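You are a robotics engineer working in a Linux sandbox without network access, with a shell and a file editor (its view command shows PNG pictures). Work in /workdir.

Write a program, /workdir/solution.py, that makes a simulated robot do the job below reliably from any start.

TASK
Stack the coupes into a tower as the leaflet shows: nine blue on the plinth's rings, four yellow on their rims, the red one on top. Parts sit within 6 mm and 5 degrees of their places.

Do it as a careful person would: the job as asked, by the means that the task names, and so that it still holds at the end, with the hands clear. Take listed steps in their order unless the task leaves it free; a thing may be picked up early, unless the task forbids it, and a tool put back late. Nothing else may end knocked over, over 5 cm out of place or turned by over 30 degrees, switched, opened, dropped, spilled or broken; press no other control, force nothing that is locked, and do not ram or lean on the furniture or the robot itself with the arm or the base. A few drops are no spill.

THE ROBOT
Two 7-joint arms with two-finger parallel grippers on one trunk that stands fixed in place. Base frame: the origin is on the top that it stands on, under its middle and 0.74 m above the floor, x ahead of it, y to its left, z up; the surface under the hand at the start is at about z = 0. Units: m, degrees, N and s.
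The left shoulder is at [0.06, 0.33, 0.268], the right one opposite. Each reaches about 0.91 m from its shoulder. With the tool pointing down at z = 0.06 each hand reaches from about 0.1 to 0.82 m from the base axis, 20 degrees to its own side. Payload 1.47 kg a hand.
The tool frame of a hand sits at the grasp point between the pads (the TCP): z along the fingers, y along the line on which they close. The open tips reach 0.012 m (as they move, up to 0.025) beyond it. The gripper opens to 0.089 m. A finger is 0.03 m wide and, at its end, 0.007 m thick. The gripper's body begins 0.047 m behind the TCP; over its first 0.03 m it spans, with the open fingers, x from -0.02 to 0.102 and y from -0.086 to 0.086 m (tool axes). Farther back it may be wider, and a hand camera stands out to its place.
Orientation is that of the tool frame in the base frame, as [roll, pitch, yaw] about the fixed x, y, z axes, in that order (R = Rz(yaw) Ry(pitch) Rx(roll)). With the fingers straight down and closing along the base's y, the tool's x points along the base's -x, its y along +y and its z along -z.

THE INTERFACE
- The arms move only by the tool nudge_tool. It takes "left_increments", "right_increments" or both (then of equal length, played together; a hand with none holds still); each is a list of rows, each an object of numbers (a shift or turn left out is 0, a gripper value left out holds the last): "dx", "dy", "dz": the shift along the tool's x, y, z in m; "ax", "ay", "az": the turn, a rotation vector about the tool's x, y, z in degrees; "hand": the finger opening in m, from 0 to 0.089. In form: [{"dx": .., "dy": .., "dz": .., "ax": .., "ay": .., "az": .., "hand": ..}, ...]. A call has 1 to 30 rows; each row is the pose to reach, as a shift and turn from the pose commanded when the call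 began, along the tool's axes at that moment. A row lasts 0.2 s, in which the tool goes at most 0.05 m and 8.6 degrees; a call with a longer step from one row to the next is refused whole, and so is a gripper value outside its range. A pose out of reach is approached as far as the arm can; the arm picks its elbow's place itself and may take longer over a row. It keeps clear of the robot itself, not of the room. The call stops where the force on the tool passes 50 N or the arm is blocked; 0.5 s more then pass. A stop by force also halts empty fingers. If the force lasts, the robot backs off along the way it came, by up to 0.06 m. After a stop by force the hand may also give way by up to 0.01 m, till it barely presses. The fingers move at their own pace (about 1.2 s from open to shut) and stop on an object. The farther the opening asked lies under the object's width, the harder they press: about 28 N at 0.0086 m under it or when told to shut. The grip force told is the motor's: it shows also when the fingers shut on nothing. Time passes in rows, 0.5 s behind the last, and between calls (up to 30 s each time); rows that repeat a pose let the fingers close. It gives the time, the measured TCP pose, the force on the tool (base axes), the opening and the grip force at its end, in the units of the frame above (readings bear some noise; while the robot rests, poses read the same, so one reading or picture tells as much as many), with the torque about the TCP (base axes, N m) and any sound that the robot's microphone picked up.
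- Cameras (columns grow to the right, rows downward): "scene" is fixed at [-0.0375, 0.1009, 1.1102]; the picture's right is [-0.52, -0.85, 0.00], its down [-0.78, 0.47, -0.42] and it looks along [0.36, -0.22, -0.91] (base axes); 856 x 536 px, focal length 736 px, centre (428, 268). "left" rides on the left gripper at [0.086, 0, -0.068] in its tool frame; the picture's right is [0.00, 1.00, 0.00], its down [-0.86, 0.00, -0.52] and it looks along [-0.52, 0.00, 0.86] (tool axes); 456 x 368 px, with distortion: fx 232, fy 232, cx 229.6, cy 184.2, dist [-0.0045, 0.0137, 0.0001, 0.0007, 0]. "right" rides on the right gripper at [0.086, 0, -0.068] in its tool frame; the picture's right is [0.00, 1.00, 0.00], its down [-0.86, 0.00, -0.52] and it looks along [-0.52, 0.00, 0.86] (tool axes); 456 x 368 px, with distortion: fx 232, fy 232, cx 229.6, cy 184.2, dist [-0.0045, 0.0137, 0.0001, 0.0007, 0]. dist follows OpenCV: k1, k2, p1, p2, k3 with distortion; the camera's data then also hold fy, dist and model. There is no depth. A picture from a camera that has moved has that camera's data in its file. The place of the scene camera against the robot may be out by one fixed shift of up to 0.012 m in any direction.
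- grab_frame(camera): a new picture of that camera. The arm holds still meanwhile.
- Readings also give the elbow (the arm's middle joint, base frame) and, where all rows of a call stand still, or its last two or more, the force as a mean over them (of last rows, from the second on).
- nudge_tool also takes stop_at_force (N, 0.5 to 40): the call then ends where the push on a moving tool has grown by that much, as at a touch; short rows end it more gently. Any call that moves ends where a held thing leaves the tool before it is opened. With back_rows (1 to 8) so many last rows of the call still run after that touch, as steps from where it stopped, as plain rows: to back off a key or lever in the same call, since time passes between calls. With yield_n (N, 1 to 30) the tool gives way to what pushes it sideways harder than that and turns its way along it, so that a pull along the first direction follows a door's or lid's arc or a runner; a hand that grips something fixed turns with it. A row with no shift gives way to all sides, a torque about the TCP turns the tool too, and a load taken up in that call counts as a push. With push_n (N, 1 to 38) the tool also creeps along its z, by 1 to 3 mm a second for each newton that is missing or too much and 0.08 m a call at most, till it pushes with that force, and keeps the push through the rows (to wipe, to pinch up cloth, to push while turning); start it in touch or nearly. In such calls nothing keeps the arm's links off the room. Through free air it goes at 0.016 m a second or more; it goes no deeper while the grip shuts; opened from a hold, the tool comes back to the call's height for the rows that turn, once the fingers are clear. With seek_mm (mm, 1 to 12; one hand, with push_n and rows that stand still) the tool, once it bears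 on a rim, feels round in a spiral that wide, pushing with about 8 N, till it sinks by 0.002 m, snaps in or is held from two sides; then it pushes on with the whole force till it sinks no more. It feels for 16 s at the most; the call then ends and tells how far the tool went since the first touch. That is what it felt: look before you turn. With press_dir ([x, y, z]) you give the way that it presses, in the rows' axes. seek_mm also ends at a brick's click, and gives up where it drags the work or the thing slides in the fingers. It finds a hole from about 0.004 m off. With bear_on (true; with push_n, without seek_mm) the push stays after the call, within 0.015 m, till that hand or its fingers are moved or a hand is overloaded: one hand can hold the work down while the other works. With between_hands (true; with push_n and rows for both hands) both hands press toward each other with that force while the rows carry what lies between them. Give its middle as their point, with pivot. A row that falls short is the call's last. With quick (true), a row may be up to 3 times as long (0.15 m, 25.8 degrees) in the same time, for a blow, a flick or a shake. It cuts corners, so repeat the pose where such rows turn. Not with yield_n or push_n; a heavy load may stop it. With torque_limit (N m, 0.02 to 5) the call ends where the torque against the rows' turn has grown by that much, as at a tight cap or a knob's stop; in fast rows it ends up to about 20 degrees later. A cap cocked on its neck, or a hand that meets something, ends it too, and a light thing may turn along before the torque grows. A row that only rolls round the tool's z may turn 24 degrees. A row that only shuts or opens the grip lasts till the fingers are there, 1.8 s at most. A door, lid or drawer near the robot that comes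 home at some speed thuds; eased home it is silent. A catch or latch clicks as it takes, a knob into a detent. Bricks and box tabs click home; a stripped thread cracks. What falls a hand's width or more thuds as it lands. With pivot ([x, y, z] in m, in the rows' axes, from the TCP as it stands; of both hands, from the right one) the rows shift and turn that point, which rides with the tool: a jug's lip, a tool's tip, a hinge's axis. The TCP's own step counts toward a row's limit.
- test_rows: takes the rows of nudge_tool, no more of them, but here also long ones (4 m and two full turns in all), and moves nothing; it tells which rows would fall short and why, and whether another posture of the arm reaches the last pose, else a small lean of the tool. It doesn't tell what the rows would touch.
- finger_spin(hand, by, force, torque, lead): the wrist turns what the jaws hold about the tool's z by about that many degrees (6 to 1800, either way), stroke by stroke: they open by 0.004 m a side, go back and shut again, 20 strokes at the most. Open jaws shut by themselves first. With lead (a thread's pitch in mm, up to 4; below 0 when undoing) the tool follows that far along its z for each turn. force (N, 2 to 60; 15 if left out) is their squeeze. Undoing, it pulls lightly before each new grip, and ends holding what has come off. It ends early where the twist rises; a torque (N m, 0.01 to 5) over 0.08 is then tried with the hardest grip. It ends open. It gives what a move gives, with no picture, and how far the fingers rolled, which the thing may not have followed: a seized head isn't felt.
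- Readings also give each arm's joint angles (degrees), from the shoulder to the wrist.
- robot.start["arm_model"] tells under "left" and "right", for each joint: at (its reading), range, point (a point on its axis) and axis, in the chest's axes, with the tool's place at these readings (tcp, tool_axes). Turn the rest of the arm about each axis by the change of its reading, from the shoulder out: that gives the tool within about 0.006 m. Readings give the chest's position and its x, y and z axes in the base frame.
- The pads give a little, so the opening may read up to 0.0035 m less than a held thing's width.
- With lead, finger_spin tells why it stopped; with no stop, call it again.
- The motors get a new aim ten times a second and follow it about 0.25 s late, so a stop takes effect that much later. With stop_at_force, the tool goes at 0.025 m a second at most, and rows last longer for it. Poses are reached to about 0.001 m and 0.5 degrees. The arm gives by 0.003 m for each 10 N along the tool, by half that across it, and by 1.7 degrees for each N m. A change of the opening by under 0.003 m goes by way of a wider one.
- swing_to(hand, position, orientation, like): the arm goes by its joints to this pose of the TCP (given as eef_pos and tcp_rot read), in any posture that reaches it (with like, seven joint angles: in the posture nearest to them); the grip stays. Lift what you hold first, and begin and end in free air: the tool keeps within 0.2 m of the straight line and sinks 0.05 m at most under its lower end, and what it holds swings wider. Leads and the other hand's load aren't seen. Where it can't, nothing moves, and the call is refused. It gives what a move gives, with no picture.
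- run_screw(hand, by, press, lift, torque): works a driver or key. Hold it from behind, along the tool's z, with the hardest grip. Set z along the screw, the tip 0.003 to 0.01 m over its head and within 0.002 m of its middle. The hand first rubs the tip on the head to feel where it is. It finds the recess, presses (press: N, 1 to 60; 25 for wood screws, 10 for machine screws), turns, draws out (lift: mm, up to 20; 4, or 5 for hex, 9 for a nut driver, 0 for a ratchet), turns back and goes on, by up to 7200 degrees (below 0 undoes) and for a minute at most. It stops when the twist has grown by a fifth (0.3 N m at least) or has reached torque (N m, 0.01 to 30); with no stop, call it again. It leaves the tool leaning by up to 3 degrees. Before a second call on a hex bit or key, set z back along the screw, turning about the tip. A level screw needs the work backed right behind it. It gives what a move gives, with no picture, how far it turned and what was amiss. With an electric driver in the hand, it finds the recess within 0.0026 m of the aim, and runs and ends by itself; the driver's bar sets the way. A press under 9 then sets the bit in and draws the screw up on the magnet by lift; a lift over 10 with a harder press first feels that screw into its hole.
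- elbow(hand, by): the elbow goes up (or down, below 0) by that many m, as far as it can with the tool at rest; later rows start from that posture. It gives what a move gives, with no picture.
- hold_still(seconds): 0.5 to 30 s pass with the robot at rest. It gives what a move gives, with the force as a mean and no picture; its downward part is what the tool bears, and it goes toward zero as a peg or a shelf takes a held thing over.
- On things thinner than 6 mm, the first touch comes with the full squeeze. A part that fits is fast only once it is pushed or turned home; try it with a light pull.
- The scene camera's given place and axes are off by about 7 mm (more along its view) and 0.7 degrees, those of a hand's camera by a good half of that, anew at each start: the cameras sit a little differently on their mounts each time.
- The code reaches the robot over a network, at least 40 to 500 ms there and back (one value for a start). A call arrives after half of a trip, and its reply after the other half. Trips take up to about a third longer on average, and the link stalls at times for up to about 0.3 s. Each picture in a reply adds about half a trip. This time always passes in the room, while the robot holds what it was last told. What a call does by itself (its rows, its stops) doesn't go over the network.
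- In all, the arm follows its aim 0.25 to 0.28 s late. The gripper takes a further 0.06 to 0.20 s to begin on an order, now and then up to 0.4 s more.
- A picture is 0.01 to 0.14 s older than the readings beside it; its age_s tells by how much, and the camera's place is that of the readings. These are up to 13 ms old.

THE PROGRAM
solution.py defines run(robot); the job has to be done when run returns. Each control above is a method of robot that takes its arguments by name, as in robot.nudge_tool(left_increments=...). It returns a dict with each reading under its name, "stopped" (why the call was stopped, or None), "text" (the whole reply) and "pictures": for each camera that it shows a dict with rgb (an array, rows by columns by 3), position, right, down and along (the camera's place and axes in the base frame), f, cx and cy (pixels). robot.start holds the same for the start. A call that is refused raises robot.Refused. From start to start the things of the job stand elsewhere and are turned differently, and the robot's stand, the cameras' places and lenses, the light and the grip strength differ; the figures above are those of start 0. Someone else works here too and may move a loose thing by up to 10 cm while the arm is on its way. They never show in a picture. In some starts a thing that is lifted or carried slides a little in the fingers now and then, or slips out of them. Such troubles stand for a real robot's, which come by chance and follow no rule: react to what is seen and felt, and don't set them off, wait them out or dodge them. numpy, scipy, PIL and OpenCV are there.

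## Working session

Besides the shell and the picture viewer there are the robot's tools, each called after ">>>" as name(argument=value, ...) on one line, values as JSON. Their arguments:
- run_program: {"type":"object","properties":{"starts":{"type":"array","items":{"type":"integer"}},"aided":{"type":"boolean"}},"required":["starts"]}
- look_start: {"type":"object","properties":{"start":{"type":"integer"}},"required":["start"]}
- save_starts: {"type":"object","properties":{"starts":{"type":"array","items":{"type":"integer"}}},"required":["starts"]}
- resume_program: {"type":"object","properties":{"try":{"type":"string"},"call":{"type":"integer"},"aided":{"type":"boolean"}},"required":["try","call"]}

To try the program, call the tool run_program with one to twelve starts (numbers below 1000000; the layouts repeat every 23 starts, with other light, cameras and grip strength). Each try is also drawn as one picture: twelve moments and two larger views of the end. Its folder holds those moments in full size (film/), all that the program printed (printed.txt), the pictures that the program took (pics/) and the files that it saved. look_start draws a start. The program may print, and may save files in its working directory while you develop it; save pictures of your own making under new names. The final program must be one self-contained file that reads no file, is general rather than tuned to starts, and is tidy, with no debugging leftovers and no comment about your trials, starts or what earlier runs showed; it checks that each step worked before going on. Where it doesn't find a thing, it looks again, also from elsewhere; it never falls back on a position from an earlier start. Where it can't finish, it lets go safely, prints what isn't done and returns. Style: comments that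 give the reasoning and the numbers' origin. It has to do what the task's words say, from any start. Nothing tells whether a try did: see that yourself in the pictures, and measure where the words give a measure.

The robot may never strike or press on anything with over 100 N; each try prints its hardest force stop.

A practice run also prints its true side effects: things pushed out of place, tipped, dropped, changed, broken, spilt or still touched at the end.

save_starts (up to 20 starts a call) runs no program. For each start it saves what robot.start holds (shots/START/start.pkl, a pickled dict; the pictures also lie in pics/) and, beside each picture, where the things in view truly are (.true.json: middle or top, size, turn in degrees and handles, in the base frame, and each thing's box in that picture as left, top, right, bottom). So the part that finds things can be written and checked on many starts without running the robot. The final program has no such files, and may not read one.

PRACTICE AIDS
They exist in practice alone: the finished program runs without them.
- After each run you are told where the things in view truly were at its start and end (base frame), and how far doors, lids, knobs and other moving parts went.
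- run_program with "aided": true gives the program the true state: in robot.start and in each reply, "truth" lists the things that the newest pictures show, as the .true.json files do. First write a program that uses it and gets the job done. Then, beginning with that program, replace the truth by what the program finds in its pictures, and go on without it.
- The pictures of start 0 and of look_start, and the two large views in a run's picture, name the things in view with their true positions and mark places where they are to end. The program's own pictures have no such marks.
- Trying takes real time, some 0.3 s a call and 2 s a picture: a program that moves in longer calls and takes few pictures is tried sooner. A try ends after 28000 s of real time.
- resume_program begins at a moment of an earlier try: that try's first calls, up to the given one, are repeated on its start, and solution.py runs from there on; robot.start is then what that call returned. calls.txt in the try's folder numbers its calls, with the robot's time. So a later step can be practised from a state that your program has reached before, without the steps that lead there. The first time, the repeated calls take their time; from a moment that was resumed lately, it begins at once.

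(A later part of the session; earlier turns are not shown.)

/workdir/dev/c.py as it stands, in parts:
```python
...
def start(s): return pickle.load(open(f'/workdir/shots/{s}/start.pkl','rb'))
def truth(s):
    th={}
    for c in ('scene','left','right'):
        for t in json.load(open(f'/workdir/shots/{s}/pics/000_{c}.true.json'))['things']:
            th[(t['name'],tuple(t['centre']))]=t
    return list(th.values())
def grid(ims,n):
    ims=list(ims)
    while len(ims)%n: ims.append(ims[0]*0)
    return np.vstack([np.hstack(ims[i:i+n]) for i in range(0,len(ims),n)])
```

```bash
cd /workdir/runs/009_start4; ls; cut -c1-330 printed.txt | head -150
```

```text
calls.txt
film
film.png
pics
printed.txt
solution.py
cal left 0.35 202 [ 2.44598560e-01 -4.09490773e-03  5.84286000e+00]
cal left 0.25 198 [ 2.48079038e-01 -5.55602740e-03  5.84005043e+00]
cal left 0.24 193 [ 2.48879911e-01 -1.71959192e-03  5.85815503e+00]
cal right 0.18 129 [ 2.50221992e-01 -5.69164413e-03  6.23653994e+00]
cal right 0.2 141 [ 2.49024709e-01 -8.66652817e-04  6.29238055e+00]
cal right 0.27 139 [ 2.42010994e-01 -7.47944945e-04  6.31413477e+00]
plinth at [ 2.4630e-01 -3.7000e-03  6.2395e+00], rings fit to 0.17 mm; leaflet at [ 0.518 -0.02   3.   ], 0.71
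missing [] 14
pick blue [ 0.286  -0.2041  0.    ] 0.98 gap 0.0558 28.6
  held [0.5 1.  0.6] tilt 1.9 0.94 plinth 171 [-0.5  0.3 -0. ]
  down True 1.0 [-0.5 -0.3  1.7] tilt 0.1 0.94 [0.2, 0.1, -0.1]
blue at [0.0, 0.0]: off by [-0.1 -0.4 -0. ] mm 0.7 right 74.7
pick blue [ 0.4282 -0.1798  0.    ] 0.82 gap 0.0542 27.9
  held [-0.8 -1.   2.5] tilt 4.7 0.85 plinth 104 [-0.3 -0.4  0. ]
  down True 3.7 [1.6 0.8 3.6] tilt 3.1 0.93 [0.1, 0.3, 0.4]
  down True 2.0 [1.  0.3 2.3] tilt 0.3 0.96 [-0.9, 0.0, 0.2]
blue at [1.0, 0.0]: off by [ 0.2 -0.3 -0. ] mm 0.83 right 98.4
pick blue [ 0.4391 -0.2703  0.    ] 0.94 gap 0.0557 28.5
  held [1.4 1.6 0.2] tilt 2.0 0.78 plinth 81 [0.  0.4 0. ]
  down True 1.3 [-1.1 -0.6  2.2] tilt 0.4 0.88 [0.6, 0.1, 0.5]
blue at [0.0, 1.0]: off by [-1.2 -0.7 -0. ] mm 0.64 right 119.3
pick blue [ 0.3241 -0.3612  0.    ] 0.92 gap 0.0555 28.1
  held [0.4 1.6 0.3] tilt 1.2 0.98 plinth 87 [-0.6  0.3 -0. ]
  down True 1.0 [ 1.4 -7.3  0.4] tilt 5.3 0.24 [-0.1, -0.3, 0.1]
blue at [0.0, -1.0]: off by [ 0.6 -2.1 -0. ] mm 0.58 right 140.2
pick blue [ 0.4731 -0.3968  0.    ] 0.9 gap 0.055 27.9
  held [ 0.7 -0.1  0.7] tilt 1.7 0.72 plinth 64 [-0.4  0.2  0. ]
  down True 1.3 [-2.2  0.4  1.8] tilt 0.3 0.98 [-0.3, -0.1, 1.0]
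  down True 1.4 [1.  0.6 1.5] tilt 0.3 0.96 [-0.2, 0.1, 1.1]
blue at [-1.0, 0.0]: off by [ 1.1  0.4 -0. ] mm 0.66 right 166.7
pick blue [0.3096 0.2922 0.    ] 0.91 gap 0.0557 27.6
  held [23.  26.3 57.1] tilt 33.3 0.12 plinth 28 [ 0.9 -0.3  0. ]
TROUBLE the left arm stopped: stopped in row 7 (left hand): the force on the tool passed its limit at 67 N (the readings are from after the stop); the commanded pose is now the measured one t: 188.5
left_eef_pos: [0.3087, 0.0602, 0.1042]
left_tcp_rot: [177.6, 28.5, 50.2]
left_wrist_force: [1.7, 1.8, 1.6]
left_wrist_torque: [-0.06, 0.02, 0.01]
left_finger_gap: 0.0557
left_grip_force: 27.6
left_joint angles: [36.2, -5.6, -1.9, 148.1, 41.4, 46.0, 53.4]
left_elbow: [0.0809, 0.3156, 0.5671]
right_eef_pos: [0.3803, -0.4242, 0.3416]
right_tcp_rot: [179.9, 0.2, -16.2]
right_wrist_force: [1.1, 0.5, -0.2]
right_wrist_torque: [0.06, -0.03, 0.0]
right_finger_gap: 0.0661
right_grip_force: 0.0
right_joint angles: [-16.4, -27.9, 0.0, 124.5, -0.1, 83.5, -0.1]
right_elbow: [-0.0283, -0.3075, 0.5507]
left joints allow a turn about the tool's z of: [230.0, -120.0]
chest position: [0.0002, -0.0, 0.268]
chest axes: [[1.0, 0.0, 0.0], [0.0, 1.0, 0.0], [0.0, 0.0, 1.0]]
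head pan, tilt: [3.4, 62.5]
stops so far: 1, the hardest at 67 N
stopped in row 7 (left hand): the force on the tool passed its limit at 67 N (the readings are from after the stop); the commanded pose is now the measured one
pick blue [0.3998 0.292  0.    ] 0.93 gap 0.055 28.0
  held [25.8 27.1 71.9] tilt 5.3 0.16 plinth 27 [ 0.7 -0.1  0. ]
TROUBLE the left arm stopped: stopped in row 5 (left hand): the force on the tool passed its limit at 50 N (the readings are from after the stop); the commanded pose is now the measured one t: 277.4
left_eef_pos: [0.3056, 0.0585, 0.1301]
left_tcp_rot: [179.1, 2.7, 51.6]
left_wrist_force: [-0.2, -0.9, 2.1]
left_wrist_torque: [-0.01, 0.05, 0.04]
left_finger_gap: 0.0552
left_grip_force: 22.7
left_joint angles: [27.2, -12.8, 19.6, 147.6, 9.9, 43.7, 90.9]
left_elbow: [0.0357, 0.3216, 0.5629]
right_eef_pos: [0.3818, -0.4244, 0.3415]
right_tcp_rot: [-180.0, -0.1, -16.1]
right_wrist_force: [1.4, 0.4, 0.3]
right_wrist_torque: [0.0, -0.05, 0.02]
right_finger_gap: 0.066
right_grip_force: 0.0
right_joint angles: [-3.1, -28.4, -10.0, 124.5, -4.7, 83.4, 4.7]
right_elbow: [-0.0332, -0.334, 0.5501]
left joints allow a turn about the tool's z of: [270.0, -90.0]
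chest position: [0.0002, -0.0, 0.268]
chest axes: [[1.0, 0.0, 0.0], [0.0, 1.0, 0.0], [0.0, 0.0, 1.0]]
head pan, tilt: [3.4, 62.5]
stops so far: 2, the hardest at 67 N
stopped in row 5 (left hand): the force on the tool passed its limit at 50 N (the readings are from after the stop); the commanded pose is now the measured one
pick blue [0.4286 0.4268 0.    ] 0.83 gap 0.0555 27.9
  held [26.8 29.2 57.8] tilt 40.7 0.49 plinth 30 [ 0.7 -0.  -0. ]
TROUBLE the left arm stopped: stopped in row 7 (left hand): the force on the tool passed its limit at 50 N (the readings are from after the stop); the commanded pose is now the measured one t: 368.8
left_eef_pos: [0.3136, 0.0605, 0.1254]
left_tcp_rot: [-179.5, 26.9, 51.9]
left_wrist_force: [1.2, 0.9, 1.8]
left_wrist_torque: [-0.01, 0.0, 0.01]
left_finger_gap: 0.0575
left_grip_force: 20.3
left_joint angles: [28.0, -7.1, 5.7, 144.9, 36.3, 51.1, 60.0]
left_elbow: [0.0706, 0.3176, 0.5639]
right_eef_pos: [0.3809, -0.4235, 0.3406]
right_tcp_rot: [-179.8, 0.0, -16.5]
right_wrist_force: [0.8, -0.7, 0.2]
right_wrist_torque: [-0.01, 0.01, -0.01]
right_finger_gap: 0.0661
right_grip_force: 0.1
right_joint angles: [8.1, -29.9, -18.2, 124.7, -8.9, 84.0, 9.5]
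right_elbow: [-0.0385, -0.3607, 0.5475]
left joints allow a turn about the tool's z of: [230.0, -110.0]
chest position: [0.0002, -0.0, 0.268]
chest axes: [[1.0, 0.0, 0.0], [0.0, 1.0, 0.0], [0.0, 0.0, 1.0]]
head pan, tilt: [3.4, 62.5]
stops so far: 3, the hardest at 67 N
stopped in row 7 (left hand): the force on the tool passed its limit at 50 N (the readings are from after the stop); the commanded pose is now the measured one
pick blue [0.3706 0.0921 0.    ] 0.74 gap 0.0558 27.8
  held [26.  27.4 81.2] tilt 2.0 0.16 plinth 31 [ 0.7 -0.3  0. ]
TROUBLE the left arm stopped: stopped in row 5 (left hand): the force on the tool passed its limit at 55 N (the readings are from after the stop); the commanded pose is now the measured one t: 458.9
left_eef_pos: [0.3076, 0.0527, 0.1285]
left_tcp_rot: [178.2, -0.4, 51.2]
left_wrist_force: [0.1, 0.0, 0.3]
left_wrist_torque: [0.0, -0.04, -0.01]
left_finger_gap: 0.0563
left_grip_force: 19.4
left_joint angles: [25.5, -12.1, 23.2, 147.1, 6.0, 42.4, 95.2]
left_elbow: [0.0387, 0.3168, 0.5667]
right_eef_pos: [0.3793, -0.424, 0.3399]
right_tcp_rot: [-180.0, 0.0, -16.2]
right_wrist_force: [0.6, -0.9, 0.0]
right_wrist_torque: [0.03, 0.0, 0.0]
right_finger_gap: 0.0661
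right_grip_force: 0.1
right_joint angles: [18.6, -32.3, -25.7, 124.7, -13.4, 85.1, 13.9]
right_elbow: [-0.0454, -0.388, 0.5417]
left joints allow a turn about the tool's z of: [280.0, -120.0]
chest position: [0.0002, -0.0, 0.268]
chest axes: [[1.0, 0.0, 0.0], [0.0, 1.0, 0.0], [0.0, 0.0, 1.0]]
head pan, tilt: [3.4, 62.5]
stops so far: 4, the hardest at 67 N
stopped in row 5 (left hand): the force on the tool passed its limit at 55 N (the readings are from after the stop); the commanded pose is now the measured one
TROUBLE the fingers met something on their way down t: 543.3
left_eef_pos: [0.1119, 0.165, 0.1446]
left_tcp_rot: [180.0, 0.0, -23.5]
left_wrist_force: [-0.2, -0.1, 0.1]
left_wrist_torque: [0.0, 0.03, 0.01]
left_finger_gap: 0.08
left_grip_force: 0.1
left_joint angles: [53.7, -71.0, 20.4, 175.8, 19.9, 75.0, 31.8]
left_elbow: [-0.1094, 0.5282, 0.4083]
right_eef_pos: [0.3797, -0.4225, 0.3418]
right_tcp_rot: [179.9, 0.2, -16.0]
right_wrist_force: [0.4, 0.1, -0.2]
right_wrist_torque: [-0.01, 0.01, 0.02]
right_finger_gap: 0.0658
right_grip_force: 0.1
right_joint angles: [29.9, -35.5, -32.8, 123.9, -18.4, 87.3, 19.2]
right_elbow: [-0.0434, -0.4235, 0.5332]
left joints allow a turn about the tool's z of: [280.0, -120.0]
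chest position: [0.0002, -0.0, 0.268]
chest axes: [[1.0, 0.0, 0.0], [0.0, 1.0, 0.0], [0.0, 0.0, 1.0]]
```

View /workdir/runs/009_start4/film.png

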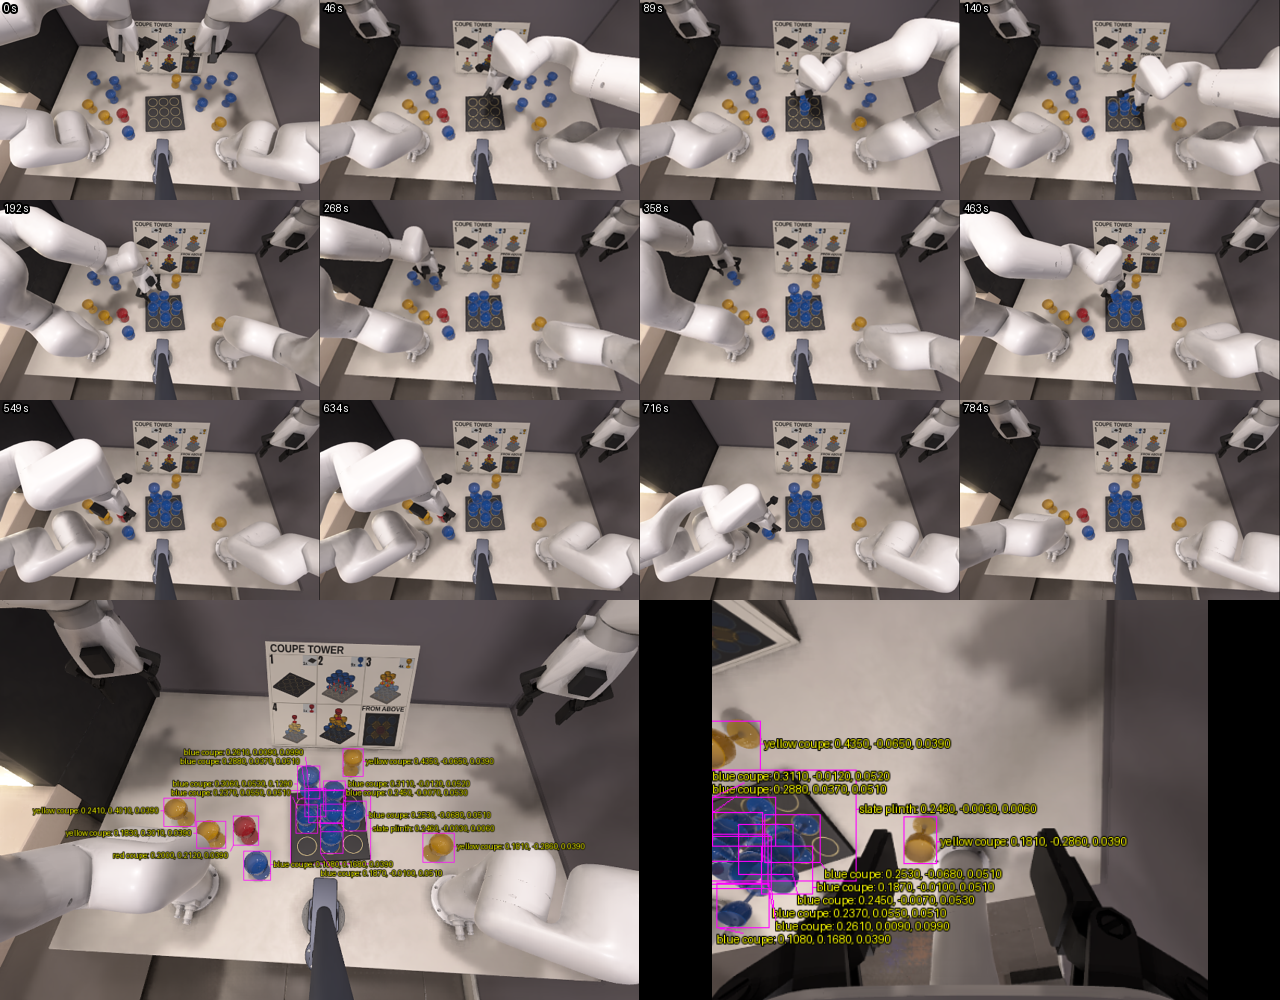

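```bash
cd /workdir/runs/009_start4; head -130 calls.txt | cut -c1-150; ls pics | grep png | tr '\n' ' '; cat /workdir/dev/c.py
```

```text
1 1.9 s nudge_tool
2 3.0 s nudge_tool
3 10.8 s nudge_tool
4 10.9 s grab_frame
5 16.8 s nudge_tool
6 16.9 s grab_frame
7 23.4 s nudge_tool
8 23.6 s grab_frame
9 28.0 s nudge_tool
10 28.2 s grab_frame
11 32.3 s nudge_tool
12 32.4 s grab_frame
13 37.7 s nudge_tool
14 37.9 s grab_frame
15 42.2 s nudge_tool
16 42.3 s grab_frame
17 46.4 s nudge_tool
18 46.5 s grab_frame
19 50.9 s nudge_tool
20 51.0 s grab_frame
21 55.6 s grab_frame
22 56.3 s test_rows
23 59.8 s nudge_tool
24 59.9 s grab_frame
25 62.6 s nudge_tool
26 64.0 s nudge_tool
27 67.1 s nudge_tool
28 67.2 s grab_frame
29 69.0 s nudge_tool
30 70.1 s nudge_tool
31 71.8 s nudge_tool
32 71.9 s grab_frame
33 73.2 s nudge_tool
34 74.7 s nudge_tool
35 74.8 s grab_frame
36 75.3 s test_rows
37 79.2 s nudge_tool
38 79.3 s grab_frame
39 82.0 s nudge_tool
40 83.4 s nudge_tool
41 86.7 s nudge_tool
42 86.8 s grab_frame
43 88.6 s nudge_tool
44 89.6 s nudge_tool
45 91.0 s nudge_tool
46 91.2 s grab_frame
47 92.9 s nudge_tool
48 93.8 s nudge_tool
49 95.3 s nudge_tool
50 95.4 s grab_frame
51 97.0 s nudge_tool
52 98.4 s nudge_tool
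53 98.5 s grab_frame
54 99.0 s test_rows
55 102.4 s nudge_tool
56 102.6 s grab_frame
57 105.2 s nudge_tool
58 106.8 s nudge_tool
59 111.7 s nudge_tool
60 111.8 s grab_frame
61 113.6 s nudge_tool
62 114.8 s nudge_tool
63 116.4 s nudge_tool
64 116.5 s grab_frame
65 117.8 s nudge_tool
66 119.3 s nudge_tool
67 119.4 s grab_frame
68 119.9 s test_rows
69 124.0 s nudge_tool
70 124.1 s grab_frame
71 126.8 s nudge_tool
72 128.4 s nudge_tool
73 132.3 s nudge_tool
74 132.4 s grab_frame
75 134.2 s nudge_tool
76 135.4 s nudge_tool
77 137.2 s nudge_tool
78 137.3 s grab_frame
79 138.7 s nudge_tool
80 140.2 s nudge_tool
81 140.3 s grab_frame
82 140.7 s test_rows
83 144.4 s nudge_tool
84 144.5 s grab_frame
85 147.1 s nudge_tool
86 148.8 s nudge_tool
87 154.5 s nudge_tool
88 154.6 s grab_frame
89 156.4 s nudge_tool
90 157.6 s nudge_tool
91 159.5 s nudge_tool
92 159.6 s grab_frame
93 161.2 s nudge_tool
94 162.0 s nudge_tool
95 163.7 s nudge_tool
96 163.8 s grab_frame
97 165.2 s nudge_tool
98 166.7 s nudge_tool
99 166.8 s grab_frame
100 168.7 s nudge_tool
101 174.7 s nudge_tool
102 174.9 s grab_frame
103 175.4 s test_rows
104 178.5 s nudge_tool
105 178.6 s grab_frame
106 181.3 s nudge_tool
107 182.9 s nudge_tool
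108 186.2 s nudge_tool
109 186.4 s grab_frame
110 188.5 s nudge_tool
111 189.7 s nudge_tool
112 192.3 s hold_still
113 192.5 s grab_frame
114 194.6 s nudge_tool
115 194.8 s grab_frame
116 195.2 s grab_frame
117 199.1 s nudge_tool
118 199.2 s grab_frame
119 200.8 s nudge_tool
120 200.9 s grab_frame
121 202.3 s nudge_tool
122 202.4 s grab_frame
123 207.4 s nudge_tool
124 207.6 s grab_frame
125 212.3 s nudge_tool
126 212.4 s grab_frame
127 216.2 s nudge_tool
128 216.3 s grab_frame
129 223.2 s nudge_tool
130 224.5 s nudge_tool
000_left.png 000_right.png 000_scene.png 005_right.png 008_left.png 011_left.png 013_left.png 016_left.png 019_left.png 021_right.png 024_right.png 026_right.png 027_scene.png 030_right.png 035_right.png 040_right.png 044_right.png 047_right.png 052_right.png 057_right.png 062_right.png 065_right.png 069_right.png 075_right.png 079_right.png 083_right.png 086_right.png 092_right.png 096_right.png 100_right.png 103_right.png 108_right.png 113_right.png 117_right.png 121_right.png 124_right.png 128_left.png 132_left.png 137_scene.png 139_left.png 140_scene.png 142_left.png 144_left.png 146_right.png 149_right.png 151_right.png 153_left.png 157_left.png 159_left.png 161_right.png 164_right.png 166_right.png 168_left.png 170_left.png 172_left.png 175_right.png 177_right.png 179_right.png 181_left.png 185_left.png 189_left.png 193_scene.png 195_left.png 196_scene.png 198_left.png 200_left.png 202_right.png 204_right.png 207_right.png 209_left.png 212_left.png 215_left.png 217_right.png 219_right.png 221_right.png 223_left.png 226_left.png 228_left.png 230_right.png 232_right.png 234_right.png 236_left.png 240_left.png 244_left.png 248_scene.png 250_left.png 251_scene.png 253_left.png 255_left.png 257_right.png 259_right.png 261_right.png 264_left.png 267_left.png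 269_left.png 271_right.png 274_right.png 276_right.png 278_left.png 280_left.png 282_left.png 284_right.png 286_right.png 288_right.png 291_left.png 294_left.png 298_left.png 302_scene.png 304_left.png 305_scene.png 307_left.png 309_left.png 311_right.png 313_right.png 315_right.png 317_left.png 321_left.png 323_left.png 325_right.png 327_right.png 329_right.png 331_left.png 333_left.png 336_left.png 338_right.png 340_right.png 342_right.png 344_left.png 347_left.png 353_scene.png 355_left.png 356_scene.png 358_left.png 360_left.png 362_right.png 364_right.png 366_right.png 368_left.png 372_left.png 374_left.png 376_right.png 378_right.png 380_right.png 382_left.png 384_left.png 386_left.png 388_right.png 391_right.png 393_right.png 395_left.png 398_left.png 404_scene.png 406_left.png 407_scene.png 409_left.png 411_left.png 413_right.png 415_right.png 417_right.png 419_left.png 422_left.png 425_left.png 427_right.png 429_right.png 431_right.png 433_left.png 435_left.png 437_left.png 439_right.png 441_right.png 443_right.png 445_left.png 449_left.png 455_scene.png 457_left.png 458_scene.png 460_left.png 462_left.png 464_right.png 466_right.png 468_right.png 470_left.png 473_left.png 475_left.png 478_right.png 480_right.png 482_right.png 484_left.png 486_left.png 488_left.png 490_right.png 492_right.png import pickle,glob,cv2,numpy as np,json
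from scipy.optimize import least_squares
from scipy.spatial.transform import Rotation as Rot
def K(p): return np.array([[p['f'],0,p['cx']],[0,p.get('fy',p['f']),p['cy']],[0,0,1.]])
def D(p): return np.array(p.get('dist',np.zeros(5)),float)
def Rc(p): return np.array([p['right'],p['down'],p['along']],float)
def proj(p,X):
    q=(np.asarray(X,float)-p['position'])@Rc(p).T
    return cv2.projectPoints(q.reshape(-1,3),np.zeros(3),np.zeros(3),K(p),D(p))[0].reshape(-1,2)
def rays(p,uv):
    n=cv2.undistortPoints(np.asarray(uv,float).reshape(-1,1,2),K(p),D(p)).reshape(-1,2)
    return np.c_[n,np.ones(len(n))]@Rc(p)
def onplane(p,uv,z):
    d=rays(p,uv); return p['position']+d*((z-p['position'][2])/d[:,2])[:,None]
def start(s): return pickle.load(open(f'/workdir/shots/{s}/start.pkl','rb'))
def truth(s):
    th={}
    for c in ('scene','left','right'):
        for t in json.load(open(f'/workdir/shots/{s}/pics/000_{c}.true.json'))['things']:
            th[(t['name'],tuple(t['centre']))]=t
    return list(th.values())
def grid(ims,n):
    ims=list(ims)
    while len(ims)%n: ims.append(ims[0]*0)
    return np.vstack([np.hstack(ims[i:i+n]) for i in range(0,len(ims),n)])
```

```bash
cd /workdir/dev; python3 -c "
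from c import *
n='035_right 040_right 075_right 096_right 100_right 103_right 113_right 132_left 189_left'.split()
cv2.imwrite('z.png',grid([cv2.imread(f'../runs/009_start4/pics/{k}.png') for k in n],3))"
```

```text
(no output)
```

View /workdir/dev/z.png

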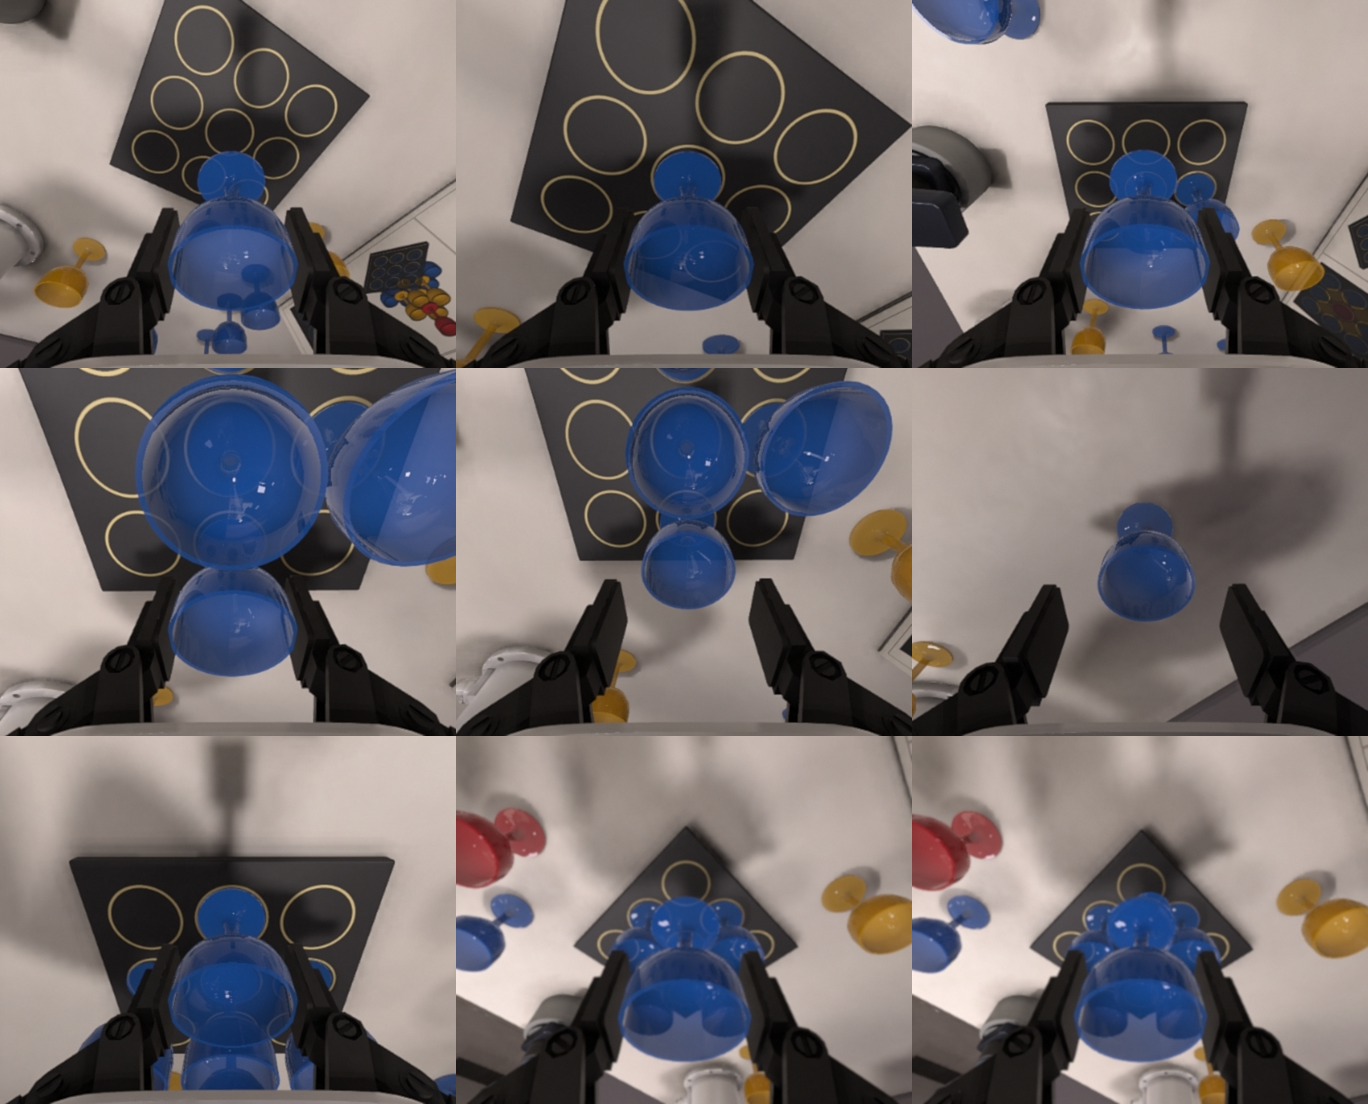

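```bash
cd /workdir/dev; cat > t4.py <<'E'
from c import *
np.set_printoptions(precision=3,suppress=True,linewidth=200)
s=start(4); print(s['arm_model']); print(s['text'])
for L in range(23):
    th={}
    for k in (L,L+23,L+46):
        if k<63:
            for t in truth(k): th[(t['name'],tuple(np.round(t['centre'],2)))]=t
    th=list(th.values())
    cs=[t for t in th if 'coupe' in t['name'] and 'leaflet' not in t['name']]
    pl=[t for t in th if 'plinth' in t['name']]
    out=[]
    for t in cs:
        p=np.array(t['centre'][:2]); d=[np.linalg.norm(p-b) for b in ((.06,.33),(.06,-.33),(0,0))]
        if min(d[:2])<0.23 or d[2]<0.18 or min(d[:2])>0.6: out.append('%s(%.2f,%.2f) b%.2f p%.2f'%(t['name'][0],*p,min(d[:2]),d[2]))
    print(L,len(cs),pl[0]['centre'] if pl else None,'; '.join(out))
print([ (t['name'],t['centre']) for t in truth(4)])
print(truth(4)[0])
E
python3 t4.py; sed -n 150,175p ../runs/009_start4/printed.txt | cut -c1-200
```

```text
{'left': {'at': [61.58, -29.65, -24.54, 126.84, -12.02, 80.74, -138.11], 'range': [[-175.0, 175.0], [-116.0, 118.0], [-175.0, 175.0], [-3.0, 181.0], [-175.0, 175.0], [-95.0, 178.0], [-175.0, 175.0]], 'point': [[0.06, 0.33, 0.0], [0.06, 0.33, 0.0], [-0.009, 0.4575, 0.2547], [0.03, 0.4314, 0.2783], [0.3014, 0.2095, 0.298], [0.3014, 0.2095, 0.298], [0.358, 0.1587, 0.201]], 'axis': [[0.0, 0.0, -1.0], [0.8795, 0.4759, 0.0], [0.2354, -0.4351, -0.8691], [0.6282, 0.7504, -0.2055], [-0.7346, 0.6591, 0.1609], [0.6678, 0.7443, 0.0], [0.0, 0.0001, 1.0]], 'slides': [False, False, False, False, False, False, False], 'tcp': [0.358, 0.1587, 0.0512], 'tool_axes': [[-1.0, 0.0001, 0.0], [0.0001, 1.0, -0.0001], [0.0, -0.0001, -1.0]]}, 'right': {'at': [61.1, -26.69, -23.42, 123.75, -10.41, 81.17, -138.43], 'range': [[-175.0, 175.0], [-116.0,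 118.0], [-175.0, 175.0], [-3.0, 181.0], [-175.0, 175.0], [-95.0, 178.0], [-175.0, 175.0]], 'point': [[0.06, -0.33, 0.0], [0.06, -0.33, 0.0], [-0.0036, -0.4452, 0.2618], [0.0355, -0.4176, 0.2835], [0.3067, -0.1958, 0.3061], [0.3067, -0.1958, 0.3061], [0.3636, -0.1454, 0.2091]], 'axis': [[0.0, 0.0, 1.0], [-0.8755, 0.4833, 0.0], [-0.2171, -0.3932, 0.8935], [-0.6318, 0.7543, 0.1785], [0.7393, 0.6556, -0.1537], [-0.6635, 0.7482, -0.0001], [0.0, -0.0001, -1.0]], 'slides': [False, False, False, False, False, False, False], 'tcp': [0.3636, -0.1454, 0.0593], 'tool_axes': [[-1.0, 0.0002, 0.0], [0.0002, 1.0, -0.0001], [0.0, -0.0001, -1.0]]}}
t: 0.0
left_eef_pos: [0.3581, 0.1587, 0.3192]
left_tcp_rot: [-180.0, 0.0, -180.0]
left_wrist_force: [-1.0, 0.2, -0.2]
left_wrist_torque: [0.01, 0.05, -0.02]
left_finger_gap: 0.0888
left_grip_force: 0.1
left_joint angles: [61.6, -29.7, -24.5, 126.8, -12.0, 80.7, -138.1]
left_elbow: [0.0338, 0.4314, 0.5491]
right_eef_pos: [0.3636, -0.1452, 0.3272]
right_tcp_rot: [-180.0, 0.0, -180.0]
right_wrist_force: [0.0, 0.0, -0.4]
right_wrist_torque: [-0.01, 0.01, 0.0]
right_finger_gap: 0.089
right_grip_force: 0.0
right_joint angles: [61.1, -26.7, -23.4, 123.7, -10.4, 81.2, -138.4]
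right_elbow: [0.0356, -0.4213, 0.5493]
chest position: [0.0002, -0.0, 0.268]
chest axes: [[1.0, -0.0002, 0.0], [0.0002, 1.0, 0.0], [0.0, 0.0, 1.0]]
head pan, tilt: [3.4, 62.5]
0 13 [0.379, -0.195, 0.006] b(0.28,-0.39) b0.23 p0.48; b(0.08,-0.20) b0.13 p0.22; y(0.11,-0.11) b0.22 p0.16; r(0.21,-0.23) b0.18 p0.31
1 14 [0.254, -0.153, 0.006] b(0.25,-0.36) b0.20 p0.44; b(0.15,0.18) b0.18 p0.24; b(0.15,-0.49) b0.18 p0.51
2 14 [0.255, 0.024, 0.006] b(0.19,-0.25) b0.15 p0.31; y(0.10,-0.17) b0.16 p0.20; b(0.07,0.11) b0.22 p0.12; b(0.07,0.21) b0.12 p0.22
3 14 [0.223, -0.096, 0.006] b(0.21,-0.32) b0.15 p0.39; y(0.14,0.15) b0.19 p0.21; y(0.16,-0.43) b0.15 p0.46
4 14 [0.246, -0.003, 0.006] b(0.11,0.17) b0.17 p0.20; y(0.24,0.40) b0.19 p0.47; y(0.18,-0.29) b0.13 p0.34; y(0.18,0.30) b0.13 p0.35; r(0.20,0.21) b0.18 p0.29
5 14 [0.205, 0.142, 0.006] b(0.27,0.33) b0.21 p0.42; b(0.11,-0.15) b0.19 p0.18; y(0.23,-0.24) b0.20 p0.34; r(0.17,0.39) b0.12 p0.42
6 14 [0.225, 0.137, 0.006] b(0.19,0.33) b0.13 p0.38; b(0.12,-0.13) b0.21 p0.17; y(0.14,-0.23) b0.13 p0.27; y(0.24,0.47) b0.23 p0.53
7 14 [0.296, 0.007, 0.006] b(0.08,-0.14) b0.19 p0.16; b(0.24,0.39) b0.19 p0.46; b(0.23,-0.22) b0.20 p0.32; b(0.12,0.07) b0.27 p0.14; y(0.27,0.30) b0.21 p0.40
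8 14 [0.224, -0.134, 0.006] b(0.10,0.04) b0.30 p0.10; b(0.15,0.24) b0.13 p0.28; b(0.17,-0.48) b0.19 p0.51; y(0.26,0.24) b0.22 p0.36; y(0.19,-0.37) b0.13 p0.41
9 14 [0.295, 0.0, 0.006] b(0.24,0.26) b0.19 p0.35; b(0.16,-0.42) b0.13 p0.45; b(0.21,-0.30) b0.15 p0.36; y(0.11,0.21) b0.12 p0.24; y(0.14,-0.04) b0.30 p0.14
10 14 [0.345, -0.013, 0.006] b(0.04,-0.13) b0.20 p0.13; b(0.20,-0.36) b0.14 p0.41; y(0.15,0.00) b0.34 p0.15; r(0.23,0.25) b0.19 p0.34
11 14 [0.296, -0.149, 0.006] b(0.12,-0.23) b0.12 p0.26; b(0.15,0.10) b0.24 p0.18; b(0.19,-0.40) b0.15 p0.44
12 14 [0.295, -0.2, 0.006] b(0.22,-0.39) b0.17 p0.44; b(0.18,0.16) b0.21 p0.24; y(0.16,-0.02) b0.32 p0.16; b(0.10,-0.48) b0.15 p0.49
13 13 [0.233, -0.078, 0.006] b(0.01,0.11) b0.23 p0.11; b(0.26,-0.28) b0.20 p0.38; b(0.03,-0.15) b0.18 p0.15; b(0.16,0.15) b0.20 p0.22; b(0.24,0.21) b0.22 p0.32
14 14 [0.338, -0.103, 0.006] b(0.17,-0.29) b0.11 p0.34; b(0.21,-0.47) b0.21 p0.52; b(0.13,0.11) b0.23 p0.17; y(0.09,-0.14) b0.19 p0.16; r(0.16,0.27) b0.12 p0.31
15 14 [0.294, -0.018, 0.006] b(0.03,-0.12) b0.21 p0.13; b(0.21,0.34) b0.15 p0.40; b(0.22,0.20) b0.21 p0.30; b(0.15,-0.26) b0.11 p0.30; y(0.21,0.44) b0.19 p0.49; r(0.14,0.03) b0.32 p0.14
16 14 [0.298, -0.021, 0.006] b(0.08,0.13) b0.20 p0.15; b(0.18,0.17) b0.20 p0.25; b(0.23,0.32) b0.17 p0.39; b(0.20,-0.38) b0.15 p0.43; b(0.09,-0.16) b0.17 p0.19; y(0.19,-0.19) b0.20 p0.27
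17 15 [0.383, -0.004, 0.006] b(0.20,0.18) b0.21 p0.27; b(0.09,-0.23) b0.10 p0.25; b(0.14,-0.04) b0.30 p0.15; y(0.11,0.17) b0.17 p0.20; y(0.22,-0.24) b0.19 p0.33; r(0.14,0.05) b0.29 p0.15
18 14 [0.371, 0.088, 0.006] b(0.28,0.33) b0.22 p0.44; b(0.24,-0.38) b0.18 p0.45; b(0.07,0.19) b0.14 p0.21; b(0.10,0.03) b0.30 p0.11; b(0.16,-0.26) b0.12 p0.31; y(0.11,-0.11) b0.23 p0.15; r(0.19,0.27) b0.15 p0.33
19 13 [0.219, 0.028, 0.006] b(0.20,0.34) b0.15 p0.40; b(0.18,-0.18) b0.19 p0.26; b(0.21,-0.28) b0.16 p0.35; y(0.14,0.22) b0.14 p0.26; y(0.22,-0.38) b0.17 p0.44
20 13 [0.201, 0.059, 0.006] b(0.13,-0.19) b0.15 p0.23; y(0.24,0.25) b0.20 p0.35; y(0.21,-0.26) b0.17 p0.34
21 14 [0.245, -0.15, 0.006] b(0.11,0.01) b0.33 p0.11; b(0.23,-0.32) b0.17 p0.40; b(0.14,0.13) b0.22 p0.19; b(0.07,-0.45) b0.12 p0.45; b(0.06,-0.20) b0.13 p0.21; b(0.19,-0.47) b0.20 p0.51
22 14 [0.261, -0.004, 0.006] b(0.10,0.16) b0.17 p0.19; b(0.15,-0.18) b0.17 p0.23; b(0.27,0.29) b0.21 p0.40; b(0.20,-0.32) b0.14 p0.38; y(0.20,0.18) b0.20 p0.27; y(0.20,-0.41) b0.16 p0.45
[('slate plinth', [0.246, -0.003, 0.006]), ('blue coupe', [0.309, 0.293, 0.039]), ('blue coupe', [0.286, -0.205, 0.039]), ('blue coupe', [0.428, -0.18, 0.039]), ('blue coupe', [0.428, 0.427, 0.039]), ('blue coupe', [0.439, -0.27, 0.039]), ('blue coupe', [0.399, 0.293, 0.039]), ('blue coupe', [0.324, -0.361, 0.039]), ('blue coupe', [0.108, 0.168, 0.039]), ('blue coupe', [0.472, -0.397, 0.039]), ('yellow coupe', [0.241, 0.401, 0.039]), ('yellow coupe', [0.181, -0.286, 0.039]), ('yellow coupe', [0.183, 0.301, 0.039]), ('yellow coupe', [0.435, -0.065, 0.039]), ('red coupe', [0.2, 0.212, 0.039]), ('leaflet', [0.614, -0.018, 0.133])]
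{'name': 'slate plinth', 'centre': [0.246, -0.003, 0.006], 'size': [0.21, 0.21, 0.012], 'yaw': -84.0, 'tilt': 0, 'foot_top_z': [0.0, 0.012], 'box': [255, -6, 420, 102]}
chest axes: [[1.0, 0.0, 0.0], [0.0, 1.0, 0.0], [0.0, 0.0, 1.0]]
head pan, tilt: [3.4, 62.5]
stops so far: 4, the hardest at 67 N
TROUBLE the fingers met something on their way down t: 627.6
left_eef_pos: [0.1119, 0.1663, 0.1491]
left_tcp_rot: [179.9, 0.0, -23.6]
left_wrist_force: [0.2, 0.9, -0.4]
left_wrist_torque: [0.02, 0.04, 0.01]
left_finger_gap: 0.08
left_grip_force: 0.2
left_joint angles: [51.8, -72.4, 21.4, 175.2, 21.0, 76.8, 30.0]
left_elbow: [-0.1195, 0.5231, 0.4038]
right_eef_pos: [0.3795, -0.4234, 0.3393]
right_tcp_rot: [-179.8, 0.0, -16.2]
right_wrist_force: [0.1, -0.4, -1.1]
right_wrist_torque: [0.0, 0.03, 0.04]
right_finger_gap: 0.066
right_grip_force: 0.2
right_joint angles: [36.9, -38.7, -37.1, 124.1, -22.0, 88.5, 23.1]
right_elbow: [-0.0415, -0.4434, 0.5237]
left joints allow a turn about the tool's z of: [210.0, -110.0]
chest position: [0.0002, -0.0, 0.268]
chest axes: [[1.0, 0.0, 0.0], [0.0, 1.0, 0.0], [0.0, 0.0, 1.0]]
head pan, tilt: [3.4, 62.5]
stops so far: 4, the hardest at 67 N
TROUBLE the fingers met something on their way down t: 712.1
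```

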